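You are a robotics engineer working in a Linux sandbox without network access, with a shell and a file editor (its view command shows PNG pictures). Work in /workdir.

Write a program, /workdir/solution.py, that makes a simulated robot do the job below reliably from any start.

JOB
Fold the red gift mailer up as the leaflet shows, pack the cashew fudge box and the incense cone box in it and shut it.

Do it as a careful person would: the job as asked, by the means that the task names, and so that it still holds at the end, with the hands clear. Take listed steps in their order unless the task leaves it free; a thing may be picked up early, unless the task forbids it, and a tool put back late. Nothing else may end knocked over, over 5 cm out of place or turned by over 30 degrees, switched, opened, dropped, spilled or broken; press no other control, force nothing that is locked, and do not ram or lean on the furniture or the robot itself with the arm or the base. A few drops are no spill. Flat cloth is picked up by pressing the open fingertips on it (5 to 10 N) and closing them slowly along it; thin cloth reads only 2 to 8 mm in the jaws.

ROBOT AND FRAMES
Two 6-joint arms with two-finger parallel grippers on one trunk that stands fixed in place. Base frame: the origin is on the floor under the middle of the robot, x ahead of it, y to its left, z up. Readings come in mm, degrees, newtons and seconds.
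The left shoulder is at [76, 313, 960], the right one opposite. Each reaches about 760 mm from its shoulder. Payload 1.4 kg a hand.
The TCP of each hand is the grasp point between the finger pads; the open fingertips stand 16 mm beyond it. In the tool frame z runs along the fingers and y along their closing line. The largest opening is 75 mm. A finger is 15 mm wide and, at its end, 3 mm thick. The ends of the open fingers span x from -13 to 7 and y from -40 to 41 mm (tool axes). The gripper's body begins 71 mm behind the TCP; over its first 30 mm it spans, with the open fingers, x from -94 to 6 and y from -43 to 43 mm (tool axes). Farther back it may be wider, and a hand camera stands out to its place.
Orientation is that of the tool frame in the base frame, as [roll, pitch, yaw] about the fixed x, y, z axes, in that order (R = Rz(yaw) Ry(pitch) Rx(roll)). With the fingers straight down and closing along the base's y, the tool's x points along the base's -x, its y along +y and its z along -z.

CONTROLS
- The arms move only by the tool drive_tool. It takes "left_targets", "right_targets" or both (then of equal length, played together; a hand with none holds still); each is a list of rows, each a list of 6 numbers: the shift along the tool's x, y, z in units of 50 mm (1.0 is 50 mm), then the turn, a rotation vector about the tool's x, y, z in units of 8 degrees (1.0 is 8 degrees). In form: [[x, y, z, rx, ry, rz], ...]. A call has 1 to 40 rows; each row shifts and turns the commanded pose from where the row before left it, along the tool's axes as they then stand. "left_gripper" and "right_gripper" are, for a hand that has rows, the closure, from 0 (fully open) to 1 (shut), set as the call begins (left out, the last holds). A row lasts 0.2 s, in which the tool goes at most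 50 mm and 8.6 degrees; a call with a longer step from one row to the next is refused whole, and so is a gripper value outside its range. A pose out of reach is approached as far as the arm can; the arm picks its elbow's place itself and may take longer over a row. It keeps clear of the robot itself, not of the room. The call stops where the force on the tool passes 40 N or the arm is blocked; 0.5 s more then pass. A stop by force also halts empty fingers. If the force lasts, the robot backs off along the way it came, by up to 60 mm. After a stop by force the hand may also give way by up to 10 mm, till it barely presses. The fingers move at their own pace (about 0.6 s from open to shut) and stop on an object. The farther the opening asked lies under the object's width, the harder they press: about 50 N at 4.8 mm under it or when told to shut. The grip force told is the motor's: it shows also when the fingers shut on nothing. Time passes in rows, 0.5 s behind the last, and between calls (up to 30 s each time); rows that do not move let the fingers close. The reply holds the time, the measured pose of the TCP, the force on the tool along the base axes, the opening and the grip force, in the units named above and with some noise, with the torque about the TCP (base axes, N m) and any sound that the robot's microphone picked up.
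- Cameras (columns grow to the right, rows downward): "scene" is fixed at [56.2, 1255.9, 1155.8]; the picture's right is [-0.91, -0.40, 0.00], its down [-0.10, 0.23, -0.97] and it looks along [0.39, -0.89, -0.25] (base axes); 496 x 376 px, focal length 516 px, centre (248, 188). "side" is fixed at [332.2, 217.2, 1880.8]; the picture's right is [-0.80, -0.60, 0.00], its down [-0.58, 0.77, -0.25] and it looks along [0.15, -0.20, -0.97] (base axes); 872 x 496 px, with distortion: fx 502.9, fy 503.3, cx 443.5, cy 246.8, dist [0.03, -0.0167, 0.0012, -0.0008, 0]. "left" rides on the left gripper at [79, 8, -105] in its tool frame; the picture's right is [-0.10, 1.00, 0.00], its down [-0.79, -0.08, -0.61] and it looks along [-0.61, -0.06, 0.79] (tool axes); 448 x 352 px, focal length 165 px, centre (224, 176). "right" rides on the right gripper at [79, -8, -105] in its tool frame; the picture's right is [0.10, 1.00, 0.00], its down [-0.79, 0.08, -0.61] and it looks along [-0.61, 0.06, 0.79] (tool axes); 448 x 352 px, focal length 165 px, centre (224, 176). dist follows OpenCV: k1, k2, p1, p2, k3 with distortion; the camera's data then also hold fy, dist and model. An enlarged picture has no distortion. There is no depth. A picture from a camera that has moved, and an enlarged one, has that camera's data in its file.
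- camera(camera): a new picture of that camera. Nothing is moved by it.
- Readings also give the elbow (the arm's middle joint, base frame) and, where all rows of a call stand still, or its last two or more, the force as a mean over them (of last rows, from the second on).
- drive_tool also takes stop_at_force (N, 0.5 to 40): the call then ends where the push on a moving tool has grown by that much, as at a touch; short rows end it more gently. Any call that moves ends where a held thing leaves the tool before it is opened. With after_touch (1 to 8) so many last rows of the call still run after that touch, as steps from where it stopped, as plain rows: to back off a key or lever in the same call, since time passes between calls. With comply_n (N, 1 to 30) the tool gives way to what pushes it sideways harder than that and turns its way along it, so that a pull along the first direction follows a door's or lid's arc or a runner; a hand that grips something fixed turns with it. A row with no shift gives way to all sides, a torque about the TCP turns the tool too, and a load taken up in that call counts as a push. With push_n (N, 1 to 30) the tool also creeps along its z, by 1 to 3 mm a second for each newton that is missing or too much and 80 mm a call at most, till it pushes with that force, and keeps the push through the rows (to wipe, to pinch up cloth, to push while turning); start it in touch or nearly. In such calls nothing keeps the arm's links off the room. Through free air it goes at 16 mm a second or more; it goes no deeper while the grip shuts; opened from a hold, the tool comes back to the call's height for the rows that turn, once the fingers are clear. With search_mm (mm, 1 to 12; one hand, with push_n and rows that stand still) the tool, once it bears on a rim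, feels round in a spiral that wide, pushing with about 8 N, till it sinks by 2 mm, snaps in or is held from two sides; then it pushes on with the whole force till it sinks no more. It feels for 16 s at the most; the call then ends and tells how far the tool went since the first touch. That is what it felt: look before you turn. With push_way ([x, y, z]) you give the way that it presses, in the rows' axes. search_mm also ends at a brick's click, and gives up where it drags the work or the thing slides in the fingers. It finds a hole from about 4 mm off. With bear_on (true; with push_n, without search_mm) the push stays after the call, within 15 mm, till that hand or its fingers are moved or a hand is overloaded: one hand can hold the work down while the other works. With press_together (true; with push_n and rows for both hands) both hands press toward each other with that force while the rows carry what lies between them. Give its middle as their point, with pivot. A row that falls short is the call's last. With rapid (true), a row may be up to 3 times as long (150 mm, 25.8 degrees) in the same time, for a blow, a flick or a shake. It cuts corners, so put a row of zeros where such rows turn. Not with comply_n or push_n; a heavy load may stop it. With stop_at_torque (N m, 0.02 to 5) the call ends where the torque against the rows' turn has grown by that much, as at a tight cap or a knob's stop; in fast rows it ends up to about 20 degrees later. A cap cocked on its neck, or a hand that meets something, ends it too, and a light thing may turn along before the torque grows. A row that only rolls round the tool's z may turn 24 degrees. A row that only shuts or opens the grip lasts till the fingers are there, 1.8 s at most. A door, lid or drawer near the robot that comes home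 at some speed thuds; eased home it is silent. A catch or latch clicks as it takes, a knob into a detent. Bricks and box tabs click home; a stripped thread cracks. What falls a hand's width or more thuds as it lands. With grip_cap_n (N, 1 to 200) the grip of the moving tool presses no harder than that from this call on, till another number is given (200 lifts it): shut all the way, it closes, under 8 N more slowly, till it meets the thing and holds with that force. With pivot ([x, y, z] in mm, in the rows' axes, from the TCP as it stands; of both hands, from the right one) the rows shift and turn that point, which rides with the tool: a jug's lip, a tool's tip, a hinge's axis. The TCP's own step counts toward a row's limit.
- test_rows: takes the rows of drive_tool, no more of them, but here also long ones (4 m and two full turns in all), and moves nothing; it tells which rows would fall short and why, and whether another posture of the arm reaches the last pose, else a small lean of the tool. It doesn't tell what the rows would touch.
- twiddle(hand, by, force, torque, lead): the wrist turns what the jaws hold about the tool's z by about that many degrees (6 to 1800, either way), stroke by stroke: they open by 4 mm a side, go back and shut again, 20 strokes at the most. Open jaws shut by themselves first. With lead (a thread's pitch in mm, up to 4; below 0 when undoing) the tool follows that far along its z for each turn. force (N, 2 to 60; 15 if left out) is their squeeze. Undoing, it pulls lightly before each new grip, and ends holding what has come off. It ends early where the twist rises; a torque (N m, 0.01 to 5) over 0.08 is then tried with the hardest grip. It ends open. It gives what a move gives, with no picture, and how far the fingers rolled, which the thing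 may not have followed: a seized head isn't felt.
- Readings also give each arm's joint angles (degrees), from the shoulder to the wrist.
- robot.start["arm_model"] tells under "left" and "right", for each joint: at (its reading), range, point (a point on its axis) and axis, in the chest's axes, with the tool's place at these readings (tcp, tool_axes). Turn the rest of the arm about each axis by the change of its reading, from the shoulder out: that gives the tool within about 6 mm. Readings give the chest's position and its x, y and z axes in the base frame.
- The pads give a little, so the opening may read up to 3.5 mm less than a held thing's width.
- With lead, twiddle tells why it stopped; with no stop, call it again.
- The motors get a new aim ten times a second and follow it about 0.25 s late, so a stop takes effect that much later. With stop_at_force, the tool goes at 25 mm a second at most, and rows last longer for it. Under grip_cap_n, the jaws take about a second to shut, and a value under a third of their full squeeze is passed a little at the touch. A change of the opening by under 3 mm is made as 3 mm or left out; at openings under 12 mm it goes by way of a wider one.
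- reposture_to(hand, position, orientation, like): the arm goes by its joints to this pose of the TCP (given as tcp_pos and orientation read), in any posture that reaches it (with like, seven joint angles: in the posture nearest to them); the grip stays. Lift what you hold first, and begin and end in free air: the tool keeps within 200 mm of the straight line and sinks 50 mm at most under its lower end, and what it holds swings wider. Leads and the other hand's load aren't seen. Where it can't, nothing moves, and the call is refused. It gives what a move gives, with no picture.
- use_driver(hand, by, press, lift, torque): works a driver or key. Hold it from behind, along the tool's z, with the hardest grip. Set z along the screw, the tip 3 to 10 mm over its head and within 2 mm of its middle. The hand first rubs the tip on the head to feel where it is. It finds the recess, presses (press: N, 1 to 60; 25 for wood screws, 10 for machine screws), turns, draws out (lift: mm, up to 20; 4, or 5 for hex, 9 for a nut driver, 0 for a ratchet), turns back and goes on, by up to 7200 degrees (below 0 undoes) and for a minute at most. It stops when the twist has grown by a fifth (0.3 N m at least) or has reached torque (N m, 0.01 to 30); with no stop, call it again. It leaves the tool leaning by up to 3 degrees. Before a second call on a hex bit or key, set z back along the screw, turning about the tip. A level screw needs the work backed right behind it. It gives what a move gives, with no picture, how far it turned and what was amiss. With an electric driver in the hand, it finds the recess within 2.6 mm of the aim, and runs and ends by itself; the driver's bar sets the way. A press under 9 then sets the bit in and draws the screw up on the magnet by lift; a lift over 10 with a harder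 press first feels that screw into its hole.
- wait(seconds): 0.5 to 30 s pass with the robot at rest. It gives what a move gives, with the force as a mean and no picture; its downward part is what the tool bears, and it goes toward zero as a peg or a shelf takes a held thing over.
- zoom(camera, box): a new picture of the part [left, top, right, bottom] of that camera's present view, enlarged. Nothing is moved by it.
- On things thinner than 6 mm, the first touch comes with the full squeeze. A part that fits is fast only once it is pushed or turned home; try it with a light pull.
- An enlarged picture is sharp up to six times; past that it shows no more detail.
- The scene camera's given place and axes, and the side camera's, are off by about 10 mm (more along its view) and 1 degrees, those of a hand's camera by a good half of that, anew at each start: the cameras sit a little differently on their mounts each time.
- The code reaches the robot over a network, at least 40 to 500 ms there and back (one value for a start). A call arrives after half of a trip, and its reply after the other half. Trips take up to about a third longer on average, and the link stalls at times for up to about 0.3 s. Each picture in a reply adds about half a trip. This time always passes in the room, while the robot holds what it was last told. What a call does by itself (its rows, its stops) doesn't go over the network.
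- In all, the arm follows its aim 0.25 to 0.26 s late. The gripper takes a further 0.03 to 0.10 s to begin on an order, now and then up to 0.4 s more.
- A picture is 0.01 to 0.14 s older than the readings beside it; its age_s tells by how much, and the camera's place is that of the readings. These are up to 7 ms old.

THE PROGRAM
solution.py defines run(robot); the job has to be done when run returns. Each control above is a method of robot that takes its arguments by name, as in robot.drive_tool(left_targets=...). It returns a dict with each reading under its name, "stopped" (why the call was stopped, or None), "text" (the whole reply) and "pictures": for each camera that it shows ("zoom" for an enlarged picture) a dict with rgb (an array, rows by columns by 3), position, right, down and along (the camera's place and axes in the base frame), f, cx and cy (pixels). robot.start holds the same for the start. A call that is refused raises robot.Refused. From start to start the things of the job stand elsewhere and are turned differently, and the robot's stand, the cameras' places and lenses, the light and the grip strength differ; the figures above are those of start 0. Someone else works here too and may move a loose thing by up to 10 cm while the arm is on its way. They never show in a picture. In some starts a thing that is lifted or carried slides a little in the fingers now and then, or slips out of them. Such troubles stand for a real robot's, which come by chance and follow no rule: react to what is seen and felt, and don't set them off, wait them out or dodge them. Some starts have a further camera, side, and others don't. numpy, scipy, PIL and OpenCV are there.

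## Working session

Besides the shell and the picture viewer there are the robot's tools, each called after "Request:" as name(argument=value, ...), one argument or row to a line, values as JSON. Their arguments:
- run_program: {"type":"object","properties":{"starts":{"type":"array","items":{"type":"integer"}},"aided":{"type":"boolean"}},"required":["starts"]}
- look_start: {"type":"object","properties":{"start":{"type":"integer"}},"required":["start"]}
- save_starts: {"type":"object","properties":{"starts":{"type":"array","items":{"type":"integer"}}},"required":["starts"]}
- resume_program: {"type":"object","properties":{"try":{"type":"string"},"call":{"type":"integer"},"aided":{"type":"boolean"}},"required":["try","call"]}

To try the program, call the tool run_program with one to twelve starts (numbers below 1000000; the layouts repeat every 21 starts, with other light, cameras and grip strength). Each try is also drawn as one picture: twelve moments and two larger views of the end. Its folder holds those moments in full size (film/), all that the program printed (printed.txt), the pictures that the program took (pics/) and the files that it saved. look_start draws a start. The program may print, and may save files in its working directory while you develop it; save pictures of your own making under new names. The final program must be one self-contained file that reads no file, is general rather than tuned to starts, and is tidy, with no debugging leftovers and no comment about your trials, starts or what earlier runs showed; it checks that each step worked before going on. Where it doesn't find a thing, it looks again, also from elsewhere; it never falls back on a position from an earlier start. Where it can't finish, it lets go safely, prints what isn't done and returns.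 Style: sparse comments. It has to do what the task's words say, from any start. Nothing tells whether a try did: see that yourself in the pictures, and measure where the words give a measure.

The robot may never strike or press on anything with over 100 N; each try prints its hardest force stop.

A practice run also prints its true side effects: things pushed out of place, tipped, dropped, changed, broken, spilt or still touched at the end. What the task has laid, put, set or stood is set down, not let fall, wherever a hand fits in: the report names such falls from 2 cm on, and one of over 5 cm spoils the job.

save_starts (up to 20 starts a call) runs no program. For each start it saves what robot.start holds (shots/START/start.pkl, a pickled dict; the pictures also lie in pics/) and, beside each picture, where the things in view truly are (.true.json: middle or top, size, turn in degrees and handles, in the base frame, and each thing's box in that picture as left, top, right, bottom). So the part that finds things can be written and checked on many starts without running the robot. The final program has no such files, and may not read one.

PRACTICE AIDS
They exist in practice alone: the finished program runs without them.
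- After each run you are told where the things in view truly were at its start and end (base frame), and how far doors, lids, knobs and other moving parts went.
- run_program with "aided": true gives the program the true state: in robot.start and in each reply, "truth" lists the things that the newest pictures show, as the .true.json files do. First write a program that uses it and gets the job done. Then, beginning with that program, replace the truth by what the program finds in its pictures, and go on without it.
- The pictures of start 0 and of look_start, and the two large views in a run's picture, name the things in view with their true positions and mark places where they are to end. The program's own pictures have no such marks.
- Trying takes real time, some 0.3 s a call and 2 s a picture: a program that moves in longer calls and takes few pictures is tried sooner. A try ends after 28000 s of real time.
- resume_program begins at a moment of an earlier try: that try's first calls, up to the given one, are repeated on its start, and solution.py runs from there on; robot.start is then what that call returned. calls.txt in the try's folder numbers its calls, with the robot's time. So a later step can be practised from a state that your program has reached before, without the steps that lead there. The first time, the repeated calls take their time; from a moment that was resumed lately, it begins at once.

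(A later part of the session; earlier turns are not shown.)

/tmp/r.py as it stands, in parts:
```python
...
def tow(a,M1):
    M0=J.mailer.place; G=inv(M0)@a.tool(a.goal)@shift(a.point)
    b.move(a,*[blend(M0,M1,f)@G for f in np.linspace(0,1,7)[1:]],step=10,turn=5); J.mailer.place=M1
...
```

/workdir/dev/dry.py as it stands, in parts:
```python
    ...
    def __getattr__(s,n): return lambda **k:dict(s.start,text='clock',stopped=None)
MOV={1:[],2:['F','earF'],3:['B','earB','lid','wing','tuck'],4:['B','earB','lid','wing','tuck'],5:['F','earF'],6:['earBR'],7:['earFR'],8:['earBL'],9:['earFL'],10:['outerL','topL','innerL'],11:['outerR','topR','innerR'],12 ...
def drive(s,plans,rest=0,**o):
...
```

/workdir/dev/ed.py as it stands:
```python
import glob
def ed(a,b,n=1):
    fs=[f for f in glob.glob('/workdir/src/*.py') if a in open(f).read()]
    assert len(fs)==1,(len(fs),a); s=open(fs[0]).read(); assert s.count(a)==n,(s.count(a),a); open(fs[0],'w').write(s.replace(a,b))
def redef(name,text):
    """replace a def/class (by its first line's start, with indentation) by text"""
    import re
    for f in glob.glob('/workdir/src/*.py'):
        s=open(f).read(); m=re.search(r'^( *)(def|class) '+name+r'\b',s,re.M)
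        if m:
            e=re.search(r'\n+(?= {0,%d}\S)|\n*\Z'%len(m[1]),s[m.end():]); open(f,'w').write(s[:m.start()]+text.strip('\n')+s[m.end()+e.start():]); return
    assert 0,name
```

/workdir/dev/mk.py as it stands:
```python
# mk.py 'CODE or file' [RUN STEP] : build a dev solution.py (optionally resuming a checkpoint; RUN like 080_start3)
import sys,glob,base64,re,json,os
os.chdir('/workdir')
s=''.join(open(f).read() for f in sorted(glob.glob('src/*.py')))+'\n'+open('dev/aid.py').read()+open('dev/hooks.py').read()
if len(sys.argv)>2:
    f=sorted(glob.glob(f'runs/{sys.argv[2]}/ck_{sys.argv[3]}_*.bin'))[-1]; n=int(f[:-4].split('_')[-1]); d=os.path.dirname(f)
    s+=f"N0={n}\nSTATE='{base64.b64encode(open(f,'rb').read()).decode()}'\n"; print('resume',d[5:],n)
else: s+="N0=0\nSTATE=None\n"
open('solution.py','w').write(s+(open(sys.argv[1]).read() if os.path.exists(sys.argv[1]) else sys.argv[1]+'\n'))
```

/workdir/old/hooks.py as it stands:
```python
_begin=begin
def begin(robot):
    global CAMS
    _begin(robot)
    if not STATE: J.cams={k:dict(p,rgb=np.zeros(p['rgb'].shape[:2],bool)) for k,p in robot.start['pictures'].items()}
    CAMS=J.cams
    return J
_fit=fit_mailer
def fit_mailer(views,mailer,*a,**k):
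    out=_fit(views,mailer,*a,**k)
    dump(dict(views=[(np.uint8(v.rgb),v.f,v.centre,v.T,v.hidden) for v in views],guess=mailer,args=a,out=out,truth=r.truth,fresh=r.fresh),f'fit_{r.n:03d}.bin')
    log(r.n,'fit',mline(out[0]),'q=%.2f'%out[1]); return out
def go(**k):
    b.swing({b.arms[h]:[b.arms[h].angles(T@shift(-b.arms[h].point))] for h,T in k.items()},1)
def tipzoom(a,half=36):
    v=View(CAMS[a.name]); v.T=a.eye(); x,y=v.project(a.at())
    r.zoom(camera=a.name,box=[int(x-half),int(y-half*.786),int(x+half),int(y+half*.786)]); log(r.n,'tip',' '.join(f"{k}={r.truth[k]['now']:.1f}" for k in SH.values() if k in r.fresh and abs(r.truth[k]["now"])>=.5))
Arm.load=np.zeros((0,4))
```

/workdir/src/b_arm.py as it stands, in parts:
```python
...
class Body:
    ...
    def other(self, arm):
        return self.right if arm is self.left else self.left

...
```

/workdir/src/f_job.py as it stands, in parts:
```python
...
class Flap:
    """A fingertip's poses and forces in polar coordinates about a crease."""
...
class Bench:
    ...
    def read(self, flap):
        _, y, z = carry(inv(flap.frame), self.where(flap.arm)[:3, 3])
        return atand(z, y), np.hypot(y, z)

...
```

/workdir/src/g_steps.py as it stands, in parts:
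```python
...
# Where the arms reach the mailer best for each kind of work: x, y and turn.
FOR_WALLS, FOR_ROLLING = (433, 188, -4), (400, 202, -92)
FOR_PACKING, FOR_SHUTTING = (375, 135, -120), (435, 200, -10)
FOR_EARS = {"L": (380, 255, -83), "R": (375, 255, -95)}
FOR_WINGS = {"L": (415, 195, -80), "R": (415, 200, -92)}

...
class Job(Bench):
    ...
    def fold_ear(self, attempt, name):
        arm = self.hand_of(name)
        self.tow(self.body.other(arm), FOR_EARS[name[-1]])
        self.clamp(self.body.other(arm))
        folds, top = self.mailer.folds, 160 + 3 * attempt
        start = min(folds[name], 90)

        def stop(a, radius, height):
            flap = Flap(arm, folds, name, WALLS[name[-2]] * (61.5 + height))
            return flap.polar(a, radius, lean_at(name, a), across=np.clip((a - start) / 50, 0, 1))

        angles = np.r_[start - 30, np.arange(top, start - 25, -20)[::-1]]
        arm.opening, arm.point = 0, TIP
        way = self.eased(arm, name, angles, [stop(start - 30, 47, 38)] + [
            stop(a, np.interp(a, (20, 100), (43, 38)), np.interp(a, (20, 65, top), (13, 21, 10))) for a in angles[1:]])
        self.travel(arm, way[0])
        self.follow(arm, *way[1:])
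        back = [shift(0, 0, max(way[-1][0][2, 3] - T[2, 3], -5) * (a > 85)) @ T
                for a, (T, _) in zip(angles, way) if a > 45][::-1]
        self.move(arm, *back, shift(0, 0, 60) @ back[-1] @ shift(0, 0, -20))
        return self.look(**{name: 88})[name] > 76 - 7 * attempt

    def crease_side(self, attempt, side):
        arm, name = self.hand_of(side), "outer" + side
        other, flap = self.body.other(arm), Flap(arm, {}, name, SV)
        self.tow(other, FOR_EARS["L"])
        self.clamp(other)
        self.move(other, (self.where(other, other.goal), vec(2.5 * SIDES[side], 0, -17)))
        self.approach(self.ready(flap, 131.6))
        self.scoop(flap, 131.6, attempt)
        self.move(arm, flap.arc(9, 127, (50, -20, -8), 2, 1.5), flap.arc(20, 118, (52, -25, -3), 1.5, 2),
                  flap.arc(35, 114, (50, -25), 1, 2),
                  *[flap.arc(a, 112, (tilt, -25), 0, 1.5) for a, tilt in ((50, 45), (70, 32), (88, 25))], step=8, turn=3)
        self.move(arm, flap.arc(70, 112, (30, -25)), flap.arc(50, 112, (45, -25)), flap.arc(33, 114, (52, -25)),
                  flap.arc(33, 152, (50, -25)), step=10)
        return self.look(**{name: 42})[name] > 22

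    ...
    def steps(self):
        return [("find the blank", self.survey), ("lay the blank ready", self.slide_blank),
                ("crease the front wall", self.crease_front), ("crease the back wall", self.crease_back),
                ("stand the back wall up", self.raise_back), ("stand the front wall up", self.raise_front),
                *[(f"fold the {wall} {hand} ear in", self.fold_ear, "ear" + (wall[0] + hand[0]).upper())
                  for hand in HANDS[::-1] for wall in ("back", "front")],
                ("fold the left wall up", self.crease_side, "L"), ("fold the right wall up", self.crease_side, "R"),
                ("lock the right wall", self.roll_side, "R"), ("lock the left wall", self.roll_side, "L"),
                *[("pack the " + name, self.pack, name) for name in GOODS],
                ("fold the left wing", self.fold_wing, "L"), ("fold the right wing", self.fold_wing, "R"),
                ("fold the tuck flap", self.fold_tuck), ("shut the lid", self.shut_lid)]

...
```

```bash
cd /workdir && ls old old/*; grep -n -A32 "^class Crank" -r old | cut -d- -f3- | head -70; sed -n 296,352p dev/y1.py
```

```text
old/dry.py
old/hooks.py

old:
dry.py
hooks.py
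src1

old/src1:
a_core.py
b_arm.py
c_shape.py
c_space.py
d_sight.py
e_gauge.py
f_job.py
def roll(A,n):
    s=SIDES[n]; v=-8; A.opening=56; A.point=vec(0,s*28,16); keys=['F','B']+[k+n for k in('outer','top','inner','earF','earB')]
    W=lambda d,z,t=0,f=(0,0):J.at((s*(103.2-d),v,z),about(1,s*t)@lean(90,26,-90),(-s*f[0],0,f[1]))
    def rep(tag,z=1):
        if z: r.zoom(camera=A.name,box=[94,130,354,334])
        p=carry(inv(J.mailer.place),A.at()); F=J.mailer.place[:3,:3].T@A.push(); log(r.n,tag,'%.0f,%.0f,%.0f'%(103.2-s*p[0],p[1],p[2]),(F*(-s,1,1)).round(),A.width,r.line(keys) if z else '')
    t0=12*(s>0)
    J.travel(A,W(-140,110,25)[0]); b.move(A,W(-128,64,28),W(-99,60,28),W(-76,82,28,(.3,.3)),W(-44,100,24,(.6,0)),W(-8,105,18,(1,-.5)),step=9); show('90',A,**{'outer'+n:90}); rep('o90')
    for w in (W(10,104,14,(2.2,-2)),W(24,98,8+t0/2,(2.8,-3.5)),W(35,88,4+t0,(2,-4)),W(41,76,t0,(1,-4)),W(42,65,t0,(0,-4))): b.follow(A,w,most=5,step=5); rep('over',0)
    rep('over'); show('over',A,**{'outer'+n:90,'top'+n:50,'inner'+n:45}); ck('over'+n); need(**{'outer'+n:80})
    for ph in (115,135,150,162):
        d=8+35*sind(ph); A.opening=d+3; A.point=vec(0,s*A.opening/2,16); b.move(A,W(d,68+35*cosd(ph),t0*sind(ph),(0,-4*sind(ph))),rest=1,step=5); rep(ph)
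    A.opening=5; A.point=TIP; b.move(A,W(3.5,32),rest=4); rep('shut'); show('shut',A,**{'outer'+n:90,'top'+n:90,'inner'+n:90}); ck('shut'+n)
    b.grip(A,40); b.move(A,W(3.5,110)); J.mailer.folds|={k:90 for k in keys}; rep('free')
def seat(A,n):
    s=SIDES[n]; A.opening=0; A.point=TIP; Q=tl(0,24,-90)
    W=lambda z,N=0:J.at((s*98,0,z),Q,(0,0,-N))
    b.move(A,W(90),W(70),step=6); b.settle(A); sh(A); tipzoom(A,40)
    for N in (6,14,24): b.move(A,W(66,N),rest=1); sh(A); tipzoom(A,40)
    b.move(A,W(66),W(100)); tipzoom(A,60)
def peek(A,p,half=38):
    v=View(CAMS[A.name]); v.T=A.eye(); x,y=v.project(carry(J.mailer.place,p)); r.zoom(camera=A.name,box=[int(x-half),int(y-half*.786),int(x+half),int(y+half*.786)])
def rollW(n,v=-8):
    s=SIDES[n]; return lambda d,z,t=0,f=(0,0):J.at((s*(103.2-d),v,z),about(1,s*t)@lean(90,26,-90),(-s*f[0],0,f[1]))
def rollrep(A,n,tag,z=1):
    s=SIDES[n]; keys=['F','B']+[k+n for k in('outer','top','inner','earF','earB')]
    if z: r.zoom(camera=A.name,box=[94,130,354,334])
    p=carry(inv(J.mailer.place),A.at()); F=J.mailer.place[:3,:3].T@A.push(); log(r.n,tag,'%.0f,%.0f,%.0f'%(103.2-s*p[0],p[1],p[2]),(F*(-s,1,1)).round(),A.width,b.reply[A.name+'_gripper_force'],r.line(keys) if z else '')
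def rollA(A,n):
    s=SIDES[n]; A.opening=56; A.point=vec(0,s*28,16); W=rollW(n); t0=12*(s>0)
    J.travel(A,W(-140,110,25)[0]); b.move(A,W(-128,64,28),W(-99,60,28),W(-76,82,28,(.3,.3)),W(-44,100,24,(.6,0)),W(-8,105,18,(1,-.5)),step=9); show('90',A,**{'outer'+n:90}); rollrep(A,n,'o90')
    for w in (W(10,104,14,(2.2,-2)),W(24,98,8+t0/2,(2.8,-3.5)),W(35,88,4+t0,(2,-4)),W(41,76,t0,(1,-4)),W(42,65,t0,(0,-4))): b.follow(A,w,most=5,step=5); rollrep(A,n,'over',0)
    rollrep(A,n,'over'); show('over',A,**{'outer'+n:90,'top'+n:50,'inner'+n:45}); ck('over'+n); need(**{'outer'+n:80})
def rollB(A,n):
    s=SIDES[n]; W=rollW(n); t0=12*(s>0)
    for ph in (115,135,150,162):
        d=8+35*sind(ph); A.opening=d+3; A.point=vec(0,s*A.opening/2,16); b.move(A,W(d,68+35*cosd(ph),t0*sind(ph),(0,-4*sind(ph))),rest=1,step=5); rollrep(A,n,ph,0)
    W=rollW(n,-2); b.heard=''; A.point=TIP
    for z in (19,35,19,35):
        A.opening=28; b.move(A,W(5,z),step=8,rest=1); b.grip(A,8,5); rollrep(A,n,'shut'); show('shut',A,**{'outer'+n:90,'top'+n:90,'inner'+n:90})
        b.move(A,W(3.5,z-8,0,(0,-11)),step=3,rest=1); rollrep(A,n,'down'); b.move(A,W(3.5,z-4))
        if b.heard.count('click')>1: break
    b.grip(A,36); b.move(A,W(3.5,110)); J.mailer.folds|={k+n:90 for k in('outer','top','inner','earF','earB')}; rollrep(A,n,'free')
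ITEMS={'cashew fudge box':((115,52,18),24,21),'incense cone box':((100,40,17),-26,-9)}
def pack(name):
    size,v,g=ITEMS[name]; r.camera(camera='side'); t=r.truth[name]; I=flat_pose(t['centre'][0]+2.5,t['centre'][1]+1.3,t['yaw'],744.3); A=R; A.point=TIP
    for be,fl in [(be,fl) for be in(24,30,36) for fl in(0,180)]:
        G=pose(tl(-be,0,0),(-4,0,7)); T=I@flat_pose(0,0,fl)@G
        if room_in_joints(A.angles(vec([T,shift(0,0,50)@T])@shift(-TIP))).min()>10: break
    A.opening=75; J.travel(A,shift(0,0,45)@T); b.move(A,T,step=8); b.settle(A); sh(A); b.grip(A,0,7,grip_cap_n=12); log(r.n,'pick',be,A.width,b.reply['right_gripper_force']); tipzoom(A,130)
    A.load=np.c_[carry(shift(TIP)@inv(G),block(np.linspace(-45,45,5),(-14,14),[9])),[15]*10]
    b.move(A,shift(0,0,60)@T); P=lambda dv,z,g:J.at((0,v+dv,3+z+size[1]/2*abs(sind(g))+9*cosd(g)),about(0,g))@shift(0,0,-9)@G
    J.travel(A,P(-12*(g>0),85,g)); tipzoom(A,130); show('above',A); b.move(A,P(-4*(g>0),30,g),P(0,6,g),step=8); b.settle(A); sh(A); b.move(A,(P(0,0,g),-3*EZ),step=3); sh(A); show('in',A); tipzoom(A,130); log(r.truth[name])
    A.load=A.load[:0]; b.grip(A,size[1]+6,4,grip_cap_n=200); b.move(A,P(-2*(g>0),20,g),P(-12*(g>0),85,g),step=8); tipzoom(A,150); log(r.line(['B']),r.truth[name],carry(inv(r.mailer()),r.truth[name]['centre']))
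EARS['wingL']=[(-30,20,-8,-75),(0,25,-10,-75),(40,28,-5,-60),(80,28,5,-45),(120,25,18,-30),(145,25,28,-15),(170,25,35,-15)]
EARS['wingR']=[(-30,-40,-10,-150),(0,-45,-15,-150),(40,-35,-5,-150),(80,-28,5,-150),(120,-25,20,-140),(145,-25,30,-135),(170,-30,40,-145)]
def wing(A,name,top=165):
```

```bash
cd /workdir && sed -n 13,34p dev/y1.py; grep -n "outer\|tow2" runs/060*/log.txt | head -20; ls runs | tail -5
```

```text
    T=a.tool()@shift(a.point); b.move(a,(T,a.force*(0,0,.7)),T,shift(0,0,up)@T)
class Crank:
    def __init__(s,arm,hinge,bearing,edge):
        s.arm=arm; s.C=J.at((*hinge,1.5),about(2,bearing-90)); s.edge=edge-bearing+90; s.s=-cosd(s.edge); s.S=[]
    def Q(s,t,c=0,y=0): return about(2,y*s.s)@lean(90,t,s.edge)@about(1,c)
    def arc(s,a,rr,Q,along=0,across=0,down=0):
        e=vec(0,-cosd(a),sind(a)); n=vec(0,sind(a),cosd(a)); return s.C@pose(s.Q(*Q),rr*e-down*EZ),s.C[:3,:3]@(across*n-along*e)
    def rep(s):
        p=carry(inv(s.C),s.arm.at()); F=s.C[:3,:3].T@s.arm.push(); e=unit(p*(0,1,1))
        out=(atand(p[2],-p[1]),norm(p[1:]),-F@e,F@(0,e[2],-e[1])); s.S.append('%.1f/%.1f(%.0f,%.1f)'%out); return out
    def flush(s): log(r.n,*s.S); s.S=[]
    def ready(s,length,px=5):
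        s.arm.opening=75; s.arm.point=vec(px,-37.5*s.s,16); return s.arc(0,length+8,(5,),down=-60)[0]
    def scoop(s,length,h,N,f=.7,Qs=((3,-25,8),(15,-25,0),(30,-24,-6),(46,-20,-10)),px=-5,q=(4.5,0,6)):
        A=s.arm
        b.move(A,s.ready(length,px),s.arc(0,length+7,q,down=-6)); b.move(A,s.arc(0,length+7,q,0,-2,1.5),s.arc(0,length+1,q,3,-2,1.5),s.arc(0,length-1,q,N,-2,1.5),step=3)
        a,r0,al,ac=s.rep()
        b.move(A,s.arc(0,r0,q,N,0),s.arc(0,r0,q,N,f,-h),step=3); s.rep()
        for q in Qs:
            b.move(A,s.arc(0,r0,q,N,f,-h),turn=3); a,rr,al,ac=s.rep()
        tipzoom(A,60); s.flush(); return rr*cosd(a)<r0-6
def now(k): return r.truth.get(k,{'now':0})['now']
21:182 tip F=89.4 B=86.2 wingR=1.2 earFL=-19.9 earFR=83.3 earBL=-34.9 earBR=89.6 outerL=0.6 outerR=11.3 topR=7.8 innerR=7.1
24:184 tip F=89.5 tuck=1.3 wingR=1.2 earFL=-19.9 earFR=89.5 earBR=89.6 outerL=0.6 outerR=89.2 topR=5.7 innerR=5.2
25:188 snap F=90 B=86 earFL=-20 earFR=86 earBL=-35 earBR=90 outerL=1 innerR=1
26:[374.5 291.3 740.3] -95.0 F=90 B=86 earFL=-20 earBL=-35 earFR=86 earBR=90 outerR=47
27:== ck outerR 188 304s
29:[401.5 204.3 740.3] -91.0 F=88 B=86 earFL=-20 earBL=-35 earFR=86 earBR=90 outerR=47
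32:198 snap F=90 B=86 earFL=-20 earFR=85 earBR=90 outerR=40 topR=1 innerR=1
33:[404.5 204.3 740.3] -91.0 F=90 B=86 earFL=-20 earBL=-35 earFR=85 earBR=90 outerR=40
36:211 tip F=89.8 B=81.5 earFL=-19.8 earFR=85.7 earBL=166.8 earBR=89.5 outerR=39.6 topR=1.2
37:213 tip F=89.9 B=81.5 earFL=-19.8 earFR=85.7 earBL=86.5 earBR=89.5 outerR=39.6 topR=1.2
40:226 tip F=89.9 B=81.5 earFL=171.8 earFR=85.8 earBL=86.5 earBR=89.5 outerR=39.6 topR=1.2 innerR=1.2
41:228 tip F=89.9 B=81.5 earFL=89.4 earFR=85.8 earBL=86.5 earBR=89.5 outerR=39.6 topR=1.2
42:229 snap F=90 B=82 earFL=89 earFR=86 earBL=86 earBR=90 outerR=40 topR=1
43:[404.5 205.3 740.3] -91.0 F=90 B=82 earFL=89 earBL=86 earFR=86 earBR=90 outerR=40
45:239 tip F=89.5 B=84.5 wingL=1.4 earFL=89.4 earFR=85.3 earBL=86.5 earBR=89.5 outerL=6.7 outerR=39.5 topL=5.1 topR=1.2 innerL=4.6
48:241 tip F=89.6 wingL=1.4 earFL=89.4 earFR=85.5 earBL=89.1 earBR=89.5 outerL=87.3 outerR=39.5 topL=6.2 topR=1.2 innerL=5.5
49:243 snap F=90 B=84 wingL=1 earFL=89 earFR=86 earBL=86 earBR=90 outerL=41 outerR=40 topL=1 topR=1 innerL=1
50:[405.5 204.3 740.3] -92.0 F=90 B=84 earFL=89 earBL=86 outerL=41 earFR=86 earBR=90 outerR=40
51:== ck outerL 243 598s
075_start28
076_start28
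077_start28
078_start28
079_start28
```

View /workdir/start0/pics/000_side.png

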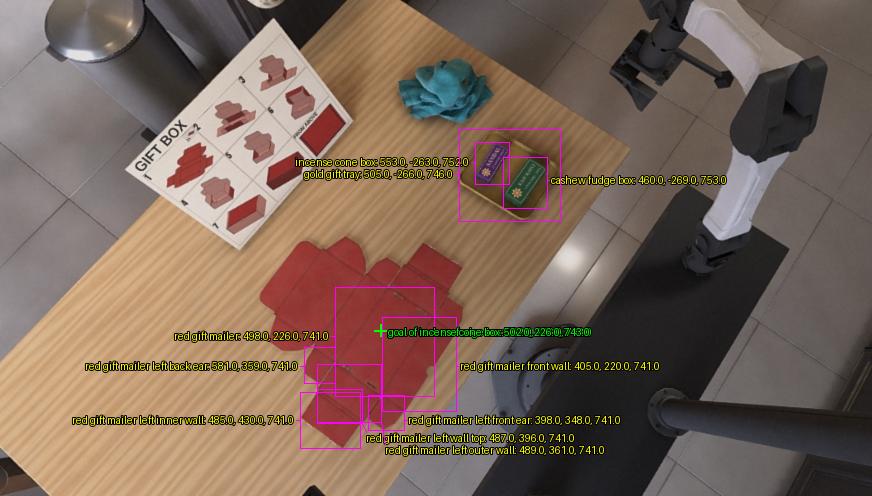

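```bash
cd /workdir && cat > /tmp/e.py <<'E'
exec(open('/workdir/dev/ed.py').read())
ed('''FOR_WALLS, FOR_ROLLING = (433, 188, -4), (400, 202, -92)''','''FOR_WALLS, FOR_EARS, FOR_ROLLING = (433, 188, -4), (377, 250, -94), (400, 202, -92)''')
ed('''FOR_EARS = {"L": (380, 255, -83), "R": (375, 255, -95)}\n''','')
ed('self.tow(self.body.other(arm), FOR_EARS[name[-1]])','self.tow(self.left, FOR_EARS)')
ed('Flap(arm, {}, name, SV)','Flap(arm, {}, name, -4)')
ed('self.tow(other, FOR_EARS["L"])','self.tow(self.left, FOR_ROLLING if side == "L" else FOR_EARS)')
ed('''                ("fold the left wall up", self.crease_side, "L"), ("fold the right wall up", self.crease_side, "R"),
                ("lock the right wall", self.roll_side, "R"), ("lock the left wall", self.roll_side, "L"),
''','''                ("fold the right wall up", self.crease_side, "R"), ("lock the right wall", self.roll_side, "R"),
                ("fold the left wall up", self.crease_side, "L"), ("lock the left wall", self.roll_side, "L"),
''')
s=open('/workdir/dev/dry.py').read()
s=s.replace("10:['outerL','topL','innerL'],11:['outerR','topR','innerR'],12:['outerR'","12:['outerL','topL','innerL'],10:['outerR','topR','innerR'],11:['outerR'")
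open('/workdir/dev/dry.py','w').write(s)
E
python3 /tmp/e.py; (time python3 dev/dry.py 7 1 > /tmp/d1.txt) 2>&1 | grep real & python3 dev/dry.py 0 14 > /tmp/d2.txt; wait; cat /tmp/d1.txt /tmp/d2.txt
```

```text
real	1m4.066s
7 4 stand the back wall up [433. 188.] card=(-2,rplate,F,lift_off)
7 5 stand the front wall up [433. 188.] arms=(11,plate,f2,lift_off)
7 6 fold the back right ear in [377. 289.] card=(3,rplate,wingR,fold_ear)
7 7 fold the front right ear in [377. 289.] card=(2,rf2,F,fold_ear)
7 8 fold the back left ear in [377. 289.] card=(4,lplate,wingL,fold_ear)
7 9 fold the front left ear in [377. 289.] card=(4,lf3,F,fold_ear)
7 10 fold the right wall up [377. 289.] arms=(18,plate,f0,crease_side) card=(-5,rf3,wingR,scoop)
7 11 lock the right wall [400. 202.] card=(-1,rf2,lid,roll_side)
7 12 fold the left wall up [400. 202.] card=(-5,lf3,wingL,scoop)
7 13 lock the left wall [400. 202.] card=(-5,lj5,tuck,roll_side)
7 14 pack the cashew fudge box [375. 171.] arms=(18,f2,j5,travel) card=(-3,rplate,wingR,pick)
7 15 pack the incense cone box [375. 171.] room=(2,r4,pick) card=(4,rf2,F,pack)
7 total 788s
1 4 stand the back wall up [433. 188.] card=(-2,rplate,F,lift_off)
1 5 stand the front wall up [433. 188.] arms=(11,plate,f2,lift_off)
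1 6 fold the back right ear in [410. 250.] card=(3,rplate,wingR,fold_ear)
1 7 fold the front right ear in [410. 250.] room=(2,r5,travel) card=(0,rf2,F,fold_ear)
1 8 fold the back left ear in [410. 250.] card=(4,lplate,wingL,fold_ear)
1 9 fold the front left ear in [410. 250.] card=(4,lf3,F,fold_ear)
1 10 fold the right wall up [410. 250.] arms=(18,plate,f0,crease_side) card=(-5,rf3,wingR,scoop)
1 11 lock the right wall [406. 202.] card=(-1,rf2,lid,roll_side)
1 12 fold the left wall up [406. 202.] card=(-5,lf3,wingL,scoop)
1 13 lock the left wall [406. 202.] card=(-5,lj5,tuck,roll_side)
1 14 pack the cashew fudge box [435. 135.] card=(5,rf2,lid,pack)
1 15 pack the incense cone box [435. 135.] room=(2,r4,travel) card=(-3,rj5,tuck,pack)
1 total 803s
0 4 stand the back wall up [433. 188.] card=(-2,rplate,F,lift_off)
0 5 stand the front wall up [433. 188.] arms=(11,plate,f2,lift_off)
0 6 fold the back right ear in [377. 250.] card=(3,rplate,wingR,fold_ear)
0 7 fold the front right ear in [377. 250.] card=(2,rf2,F,fold_ear)
0 9 fold the front left ear in [377. 250.] card=(4,lf3,F,fold_ear)
0 10 fold the right wall up [377. 250.] arms=(18,plate,f0,crease_side) card=(-5,rf3,wingR,scoop)
0 11 lock the right wall [400. 202.] card=(-1,rf2,lid,roll_side)
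0 12 fold the left wall up [400. 202.] card=(-5,lf3,wingL,scoop)
0 13 lock the left wall [400. 202.] card=(-5,lj5,tuck,roll_side)
0 14 pack the cashew fudge box [396. 135.] room=(3,r5,travel) card=(5,rf2,lid,pack)
0 15 pack the incense cone box [396. 135.] room=(2,r4,travel) card=(1,rj5,tuck,pack)
0 total 805s
14 4 stand the back wall up [433. 188.] card=(-2,rplate,F,lift_off)
14 5 stand the front wall up [433. 188.] arms=(11,plate,f2,lift_off)
14 6 fold the back right ear in [392. 274.] card=(3,rplate,wingR,fold_ear)
14 7 fold the front right ear in [392. 274.] room=(2,r6,travel) card=(2,rf2,F,fold_ear)
14 8 fold the back left ear in [392. 274.] card=(4,lplate,wingL,fold_ear)
14 9 fold the front left ear in [392. 274.] card=(4,lf3,F,fold_ear)
14 10 fold the right wall up [392. 274.] arms=(18,plate,f0,crease_side) card=(-5,rf3,wingR,scoop)
14 11 lock the right wall [400. 202.] card=(-1,rf2,lid,roll_side)
14 12 fold the left wall up [400. 202.] card=(-5,lf3,wingL,scoop)
14 13 lock the left wall [400. 202.] card=(-5,lj5,tuck,roll_side)
14 14 pack the cashew fudge box [384. 144.] card=(-1,rf2,wingR,pick)
14 15 pack the incense cone box [384. 144.] card=(-1,rf2,wingR,pick)
14 total 778s
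```

```bash
cd /workdir && python3 dev/mk.py 'TRUTH=True;TRIES=2'
```

```text
(no output)
```

Request:
run_program(
  starts=[1,2],
  aided=true,
)

```text
start 1: the program ran to its end; ended at 820 s after 446 calls; force stops 1, the hardest at 40 N; side effects: none; picture: runs/080_start1/film.png
truly, at the start (base frame, mm): red gift mailer middle [571.0, 233.0, 741.0], turned 50.0 degrees; cashew fudge box middle [582.0, -180.0, 753.0], turned -15.0 degrees; red gift mailer inside top [568.0, 235.0, 743.0], turned 50.0 degrees; incense cone box middle [602.0, -90.0, 752.0], turned -10.0 degrees; red gift mailer tuck flap middle [361.0, 406.0, 741.0], turned to -0.0 degrees (shut 90.0, open 0.0); red gift mailer right lid wing middle [502.0, 440.0, 741.0], turned to 0.0 degrees (shut 90.0, open 0.0); red gift mailer lid middle [429.0, 350.0, 741.0], turned to 0.0 degrees (shut 90.0, open 0.0); red gift mailer left lid wing middle [355.0, 262.0, 741.0], turned to 0.0 degrees (shut 90.0, open 0.0); red gift mailer right back ear middle [582.0, 389.0, 741.0], turned to 0.0 degrees (shut 90.0, open 0.0); red gift mailer back wall middle [499.0, 292.0, 741.0], turned to -0.0 degrees (shut 90.0, open 0.0); red gift mailer left back ear middle [419.0, 193.0, 741.0], turned to 0.0 degrees (shut 90.0, open 0.0)
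truly, at the end (base frame, mm): red gift mailer middle [428.0, 198.0, 741.0], turned -93.0 degrees; cashew fudge box middle [582.0, -180.0, 753.0], turned -15.0 degrees; red gift mailer inside top [432.0, 198.0, 743.0], turned -93.0 degrees; incense cone box middle [602.0, -90.0, 752.0], turned -10.0 degrees; red gift mailer tuck flap middle [492.0, 195.0, 952.0], turned to -0.1 degrees (shut 90.0, open 0.0); red gift mailer left lid wing middle [495.0, 311.0, 865.0], turned to 1.1 degrees (shut 90.0, open 0.0); red gift mailer left front ear middle [399.0, 301.0, 772.0], turned to 87.8 degrees (shut 90.0, open 0.0); red gift mailer front wall middle [367.0, 201.0, 773.0], turned to 90.3 degrees (shut 90.0, open 0.0); red gift mailer lid middle [490.0, 195.0, 864.0], turned to -1.0 degrees (shut 90.0, open 0.0); red gift mailer left back ear middle [467.0, 300.0, 772.0], turned to 81.7 degrees (shut 90.0, open 0.0); red gift mailer left outer wall middle [434.0, 333.0, 742.0], turned to 0.0 degrees (shut 90.0, open 0.0); red gift mailer left wall top middle [436.0, 368.0, 742.0], turned to -0.2 degrees (shut 90.0, open 0.0); red gift mailer right wall top middle [424.0, 98.0, 805.0], turned to 78.7 degrees (shut 90.0, open 0.0); red gift mailer left inner wall middle [438.0, 402.0, 742.0], turned to 0.2 degrees (shut 90.0, open 0.0); red gift mailer right front ear middle [390.0, 100.0, 772.0], turned to 89.6 degrees (shut 90.0, open 0.0); red gift mailer right lid wing middle [482.0, 81.0, 865.0], turned to 8.7 degrees (shut 90.0, open 0.0)
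truly, parts that move: red gift mailer tuck flap turns from 90 (shut) to 0 (open) degrees: -0 at the start, -0.1 to 3.8 on the way, -0.1 at the end; red gift mailer right lid wing turns from 90 (shut) to 0 (open) degrees: 0 at the start, -0.1 to 8.8 on the way, 8.7 at the end; red gift mailer lid turns from 90 (shut) to 0 (open) degrees: 0 at the start, -1.5 to 12 on the way, -1 at the end; red gift mailer left lid wing turns from 90 (shut) to 0 (open) degrees: 0 at the start, -1.5 to 1.1 on the way, 1.1 at the end; red gift mailer right back ear turns from 90 (shut) to 0 (open) degrees: 0 at the start, -61.5 to 172 on the way, 89.6 at the end; red gift mailer back wall turns from 90 (shut) to 0 (open) degrees: -0 at the start, -0 to 156.2 on the way, 90.1 at the end; red gift mailer left back ear turns from 90 (shut) to 0 (open) degrees: 0 at the start, -61.5 to 155.1 on the way, 81.7 at the end; red gift mailer left outer wall turns from 90 (shut) to 0 (open) degrees: 0 at the start, -0.3 to 1.2 on the way, 0 at the end
fold the right wall up: the fingertip did not get under the edge
fold the left wall up: an arm stopped in row 20 (left hand): the force on the tool passed its limit at 40 N (the readings are from after the stop); the commanded pose is now the measured one

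start 2: the program ran to its end; ended at 672 s after 363 calls; force stops 0; side effects: none; picture: runs/080_start2/film.png
truly, at the start (base frame, mm): red gift mailer middle [480.0, 270.0, 741.0], turned 43.0 degrees; cashew fudge box middle [402.0, -98.0, 753.0], turned -134.0 degrees; red gift mailer inside top [477.0, 273.0, 743.0], turned 43.0 degrees; incense cone box middle [471.0, -160.0, 752.0], turned -129.0 degrees; red gift mailer tuck flap middle [295.0, 470.0, 741.0], turned to -0.0 degrees (shut 90.0, open 0.0); red gift mailer lid middle [355.0, 406.0, 741.0], turned to 0.0 degrees (shut 90.0, open 0.0); red gift mailer right lid wing middle [439.0, 484.0, 741.0], turned to 0.0 degrees (shut 90.0, open 0.0); red gift mailer left lid wing middle [269.0, 328.0, 741.0], turned to 0.0 degrees (shut 90.0, open 0.0); red gift mailer back wall middle [417.0, 338.0, 741.0], turned to -0.0 degrees (shut 90.0, open 0.0); red gift mailer right back ear middle [511.0, 424.0, 741.0], turned to 0.0 degrees (shut 90.0, open 0.0); red gift mailer left back ear middle [324.0, 251.0, 741.0], turned to 0.0 degrees (shut 90.0, open 0.0); gold gift tray middle [435.0, -128.0, 746.0], turned -132.0 degrees; red gift mailer right outer wall middle [579.0, 361.0, 741.0], turned to 0.0 degrees (shut 90.0, open 0.0); teal t-shirt middle [711.0, -252.0, 772.0], its own corners (two of the hem, then the upper outer ends) [[715.0, -331.0, 741.0], [707.0, -259.0, 741.0], [809.0, -203.0, 741.0], [634.0, -307.0, 741.0]], the middle of its top edge [733.0, -168.0, 745.0], 20% lying open; red gift mailer right wall top middle [605.0, 385.0, 741.0], turned to 0.0 degrees (shut 90.0, open 0.0)
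truly, at the end (base frame, mm): red gift mailer middle [374.0, 248.0, 741.0], turned -93.0 degrees; cashew fudge box middle [398.0, -100.0, 753.0], turned -132.0 degrees; red gift mailer inside top [378.0, 248.0, 743.0], turned -93.0 degrees; incense cone box middle [469.0, -160.0, 752.0], turned -127.0 degrees; red gift mailer tuck flap middle [444.0, 244.0, 952.0], turned to -0.4 degrees (shut 90.0, open 0.0); red gift mailer lid middle [440.0, 244.0, 864.0], turned to -0.2 degrees (shut 90.0, open 0.0); red gift mailer left lid wing middle [447.0, 359.0, 865.0], turned to 0.0 degrees (shut 90.0, open 0.0); red gift mailer front wall middle [312.0, 251.0, 773.0], turned to 89.0 degrees (shut 90.0, open 0.0); red gift mailer left front ear middle [345.0, 350.0, 772.0], turned to 88.7 degrees (shut 90.0, open 0.0); red gift mailer right lid wing middle [434.0, 129.0, 865.0], turned to 1.2 degrees (shut 90.0, open 0.0); red gift mailer left back ear middle [415.0, 350.0, 773.0], turned to 81.9 degrees (shut 90.0, open 0.0); red gift mailer right front ear middle [334.0, 149.0, 772.0], turned to 88.6 degrees (shut 90.0, open 0.0); red gift mailer back wall middle [437.0, 244.0, 773.0], turned to 87.7 degrees (shut 90.0, open 0.0); red gift mailer left outer wall middle [381.0, 383.0, 742.0], turned to 0.6 degrees (shut 90.0, open 0.0); red gift mailer left wall top middle [383.0, 417.0, 742.0], turned to 0.1 degrees (shut 90.0, open 0.0); red gift mailer right back ear middle [404.0, 146.0, 773.0], turned to 89.4 degrees (shut 90.0, open 0.0)
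truly, parts that move: red gift mailer tuck flap turns from 90 (shut) to 0 (open) degrees: -0 at the start, -0.4 to 3.7 on the way, -0.4 at the end; red gift mailer lid turns from 90 (shut) to 0 (open) degrees: 0 at the start, -1.8 to 12 on the way, -0.2 at the end; red gift mailer right lid wing turns from 90 (shut) to 0 (open) degrees: 0 at the start, 0 to 1.2 on the way, 1.2 at the end; red gift mailer left lid wing turns from 90 (shut) to 0 (open) degrees: 0 at the start, 0 to 0.1 on the way, 0 at the end; red gift mailer back wall turns from 90 (shut) to 0 (open) degrees: -0 at the start, -0 to 159.1 on the way, 87.7 at the end; red gift mailer right back ear turns from 90 (shut) to 0 (open) degrees: 0 at the start, -66.1 to 172 on the way, 89.4 at the end; red gift mailer left back ear turns from 90 (shut) to 0 (open) degrees: 0 at the start, -66.1 to 155.9 on the way, 81.9 at the end; red gift mailer right outer wall turns from 90 (shut) to 0 (open) degrees: 0 at the start, 0 to 7.8 on the way, 0 at the end
crease the front wall: the fingertip did not get under the edge
fold the right wall up: the fingertip did not get under the edge
fold the right wall up: the fingertip did not get under the edge
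```

```bash
cd /workdir; cut -c1-210 runs/080_start1/log.txt
```

```text
== 0 find the blank call 0 0s clock 0.0
51  box cashew None ([582.0, -180.0, 753.0], -15.0, 0)
51  box incens None ([602.0, -90.0, 752.0], -10.0, 0)
[561.2 238.2] 50.8  z 744.710938331755 off [-9.8  5.2] edge 342.5 ['scene', 'side']
== 1 lay the blank ready call 51 114s clock 133.7
56  look [561.2 238.2] 50.0  | moved 2, fit off 3.0 q=0.91 unseen [] tilt 0
64  look [534.2 295.2] 22.0  | moved 23, fit off 2.9 q=0.94 unseen [] tilt 0
69  look [534.2 295.2] 22.0  | moved 3, fit off 3.7 q=0.90 unseen [] tilt 0
76  look [466.2 192.2] 8.0  | moved 59, fit off 1.6 q=0.82 unseen [] tilt 0
81  look [466.2 192.2] 8.0  | moved 2, fit off 1.4 q=0.85 unseen [] tilt 0
88  look [431.2 191.2] 1.0  | moved 16, fit off 2.1 q=0.85 unseen [] tilt 0
== 2 crease the front wall call 88 233s clock 201.7
94  look [431.2 191.2] 1.0  | moved 2, fit off 1.3 q=0.84 unseen [] tilt 0
97   read -1/60.4 [-4.8 -3.4]
102   read 18/54.8 [-1.1  3.4]
107   read 39/46.8 [3.2 4.1]
113  look [430.2 191.2] 0.0 F=16 | moved 4, fit off 2.8 q=0.66 unseen [] tilt 0
== 3 crease the back wall call 113 299s clock 252.8
119  look [430.2 191.2] 0.0 F=16 | moved 0, fit off 2.1 q=0.74 unseen [] tilt 0
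122   read 0/237.4 [-5.1 -1.4]
127   read 4/219.5 [-1.8  1.6]
134  look [430.2 191.2] 0.0 F=16 B=23 | moved 2, fit off 2.7 q=0.69 unseen [] tilt 0
== 4 stand the back wall up call 134 355s clock 292.8
140  look [430.2 191.2] 0.0 F=16 B=23 | moved 0, fit off 3.1 q=0.73 unseen [] tilt 0
144   read 104/61.3 [-1.4  3. ]
145   read 119/59.9 [-1.2  3. ]
146   read 132/58.6 [-1.4  3.8]
150   read 144/53.5 [-5.1 15.9]
151   read 150/52.7 [-4.8 23. ]
152   read 157/52.3 [-2.7 29.2]
153   read 164/52.2 [ 0.8 31.2]
160  look [430.2 185.2] 2.0 F=16 B=94 earBL=-35 earBR=-35 | moved 8, fit off 1.2 q=0.69 unseen [] tilt 0
== 5 stand the front wall up call 160 429s clock 345.6
166  look [430.2 185.2] 2.0 F=16 B=92 earBL=-35 earBR=-35 | moved 0, fit off 2.0 q=0.69 unseen [] tilt 0
170   read 28/49.6 [-1.5  4.2]
171   read 46/48.7 [-1.9  3.8]
172   read 56/46.9 [-3.3  5.5]
173   read 81/45.1 [0.4 5.4]
174   read 102/51.1 [0.3 4.7]
175   read 119/47.6 [-0.   5.3]
176   read 135/46.9 [0.  6.1]
179   read 148/43.8 [-5.7 18.1]
180   read 154/43.4 [-4.7 24.8]
181   read 165/39.3 [ 0.1 29.2]
188  look [430.2 200.2] -2.0 F=89 B=91 earFL=-19 earBL=-35 earFR=-19 earBR=-35 | moved 23, fit off 6.1 q=0.66 unseen [] tilt 0
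== 6 fold the back right ear in call 188 491s clock 393.6
194  look [430.2 200.2] -2.0 F=89 B=91 earFL=-19 earBL=-35 earFR=-19 earBR=-35 | moved 0, fit off 3.6 q=0.80 unseen [] tilt 0
201  look [417.2 246.2] -94.0 F=89 B=90 earFL=-19 earBL=-35 earFR=-19 earBR=-35 | moved 4, fit off 3.7 q=0.62 unseen [] tilt 1
219  look [414.2 246.2] -95.0 F=91 B=80 earFL=-19 earBL=-35 earFR=-19 earBR=90 | moved 5, fit off 3.9 q=0.63 unseen [] tilt 0
== 7 fold the front right ear in call 219 589s clock 437.3
236  look [414.2 246.2] -95.0 F=90 B=81 earFL=-19 earBL=-34 earFR=86 earBR=90 | moved 0, fit off 4.3 q=0.72 unseen [] tilt 0
== 8 fold the back left ear in call 236 657s clock 465.1
245  look [414.2 246.2] -95.0 F=89 B=81 earFL=-19 earBL=-34 earFR=86 earBR=90 | moved 4, fit off 2.0 q=0.82 unseen [] tilt 0
265  look [420.2 246.2] -95.0 F=90 B=85 earFL=-19 earBL=82 earFR=86 earBR=90 | moved 7, fit off 2.8 q=0.64 unseen [] tilt 0
== 9 fold the front left ear in call 265 750s clock 510.3
282  look [420.2 246.2] -95.0 F=90 B=85 earFL=88 earBL=82 earFR=86 earBR=90 | moved 0, fit off 4.8 q=0.59 unseen [] tilt 0
== 10 fold the right wall up call 282 811s clock 533.3
291  look [420.2 246.2] -95.0 F=90 B=85 earFL=88 earBL=82 earFR=86 earBR=90 | moved 0, fit off 2.0 q=0.76 unseen [] tilt 0
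300  look [418.2 247.2] -95.0 F=89 B=85 earFL=88 earBL=82 earFR=86 earBR=90 | moved 4, fit off 4.4 q=0.78 unseen [] tilt 0
302   read -1/129.2 [-4.8 -2.9]
307   read 8/126.1 [-1.5  4.2]
307   FAILED 10 0 the fingertip did not get under the edge
322  look [418.2 246.2] -95.0 F=89 B=90 earFL=88 earBL=82 earFR=86 earBR=90 | moved 4, fit off 4.0 q=0.59 unseen [] tilt 0
331  look [416.2 246.2] -95.0 F=89 B=89 earFL=88 earBL=82 earFR=86 earBR=90 | moved 2, fit off 3.4 q=0.73 unseen [] tilt 0
333   read -1/129.0 [-5.5 -2.4]
338   read 12/120.2 [-1.7  3.5]
344  look [416.2 246.2] -95.0 F=89 B=81 earFL=88 earBL=82 earFR=86 earBR=90 wingR=9 outerR=41 | moved 3, fit off 5.2 q=0.51 unseen [] tilt 0
== 11 lock the right wall call 344 1059s clock 640.9
351  look [415.2 203.2] -93.0 F=90 B=80 earFL=88 earBL=82 earFR=86 earBR=90 wingR=9 outerR=40 | moved 5, fit off 2.9 q=0.69 unseen [] tilt 0
  !! 378 ['heard: click, click']
385  look [416.2 204.2] -92.0 F=90 B=88 earFL=88 earBL=82 earFR=90 earBR=90 wingR=9 outerR=90 topR=79 innerR=100 | moved 3, fit off 2.5 q=0.77 unseen [] tilt 0
== 12 fold the left wall up call 385 1277s clock 710.9
394  look [415.2 204.2] -92.0 F=90 B=88 earFL=88 earBL=82 earFR=90 earBR=90 wingR=9 outerR=90 topR=79 innerR=100 | moved 2, fit off 5.6 q=0.74 unseen [] tilt 0
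  !! 399 ['stops so far: 1, the hardest at 40 N', 'stopped in row 20 (left hand): the force on the tool passed its limit at 40 N (the readings are from after the stop); the commanded pose is now the measured on
399   FAILED 12 0 an arm stopped in row 20 (left hand): the force on the tool passed its limit at 40 N (the readings are from after the stop); the commanded pose is now the measured one
  !! 400 ['stops so far: 1, the hardest at 40 N']
  !! 401 ['stops so far: 1, the hardest at 40 N']
  !! 402 ['stops so far: 1, the hardest at 40 N']
  !! 403 ['stops so far: 1, the hardest at 40 N']
  !! 404 ['stops so far: 1, the hardest at 40 N']
  !! 405 ['stops so far: 1, the hardest at 40 N']
  !! 406 ['stops so far: 1, the hardest at 40 N']
  !! 407 ['stops so far: 1, the hardest at 40 N']
  !! 408 ['stops so far: 1, the hardest at 40 N']
  !! 409 ['stops so far: 1, the hardest at 40 N']
  !! 410 ['stops so far: 1, the hardest at 40 N']
414  look [421.2 204.2] -92.0 F=90 B=88 earFL=88 earBL=82 earFR=90 earBR=90 wingR=9 outerR=90 topR=79 innerR=100 | moved 7, fit off 4.6 q=0.78 unseen [] tilt 0
  !! 415 ['stops so far: 1, the hardest at 40 N']
  !! 416 ['stops so far: 1, the hardest at 40 N']
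  !! 417 ['stops so far: 1, the hardest at 40 N']
  !! 418 ['stops so far: 1, the hardest at 40 N']
  !! 419 ['stops so far: 1, the hardest at 40 N']
423  look [421.2 204.2] -93.0 F=90 B=88 earFL=88 earBL=82 earFR=90 earBR=90 wingR=9 outerR=90 topR=79 innerR=100 | moved 5, fit off 6.7 q=0.64 unseen [] tilt 0
  !! 424 ['stops so far: 1, the hardest at 40 N']
  !! 425 ['stops so far: 1, the hardest at 40 N']
425   read 0/127.4 [-5.8 -0.5]
  !! 426 ['stops so far: 1, the hardest at 40 N']
  !! 427 ['stops so far: 1, the hardest at 40 N']
  !! 428 ['stops so far: 1, the hardest at 40 N']
  !! 429 ['stops so far: 1, the hardest at 40 N']
  !! 430 ['stops so far: 1, the hardest at 40 N']
430   read 14/98.1 [0.1 0.5]
  !! 431 ['stops so far: 1, the hardest at 40 N']
  !! 432 ['stops so far: 1, the hardest at 40 N']
436  look [420.2 203.2] -92.0 F=90 B=90 earFL=88 earBL=82 earFR=90 earBR=90 wingR=9 outerR=90 topR=79 innerR=100 | moved 3, fit off 7.4 q=0.63 unseen [] tilt 0
436   NOT OK 12 1
GAVE UP 12
  !! 437 ['stops so far: 1, the hardest at 40 N']
  !! 438 ['stops so far: 1, the hardest at 40 N']
  !! 439 ['stops so far: 1, the hardest at 40 N']
  !! 440 ['stops so far: 1, the hardest at 40 N']
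  !! 441 ['stops so far: 1, the hardest at 40 N']
  !! 442 ['stops so far: 1, the hardest at 40 N']
  !! 443 ['stops so far: 1, the hardest at 40 N']
  !! 444 ['stops so far: 1, the hardest at 40 N']
  !! 445 ['stops so far: 1, the hardest at 40 N']
  !! 446 ['stops so far: 1, the hardest at 40 N']
END 12 446 1492s
```

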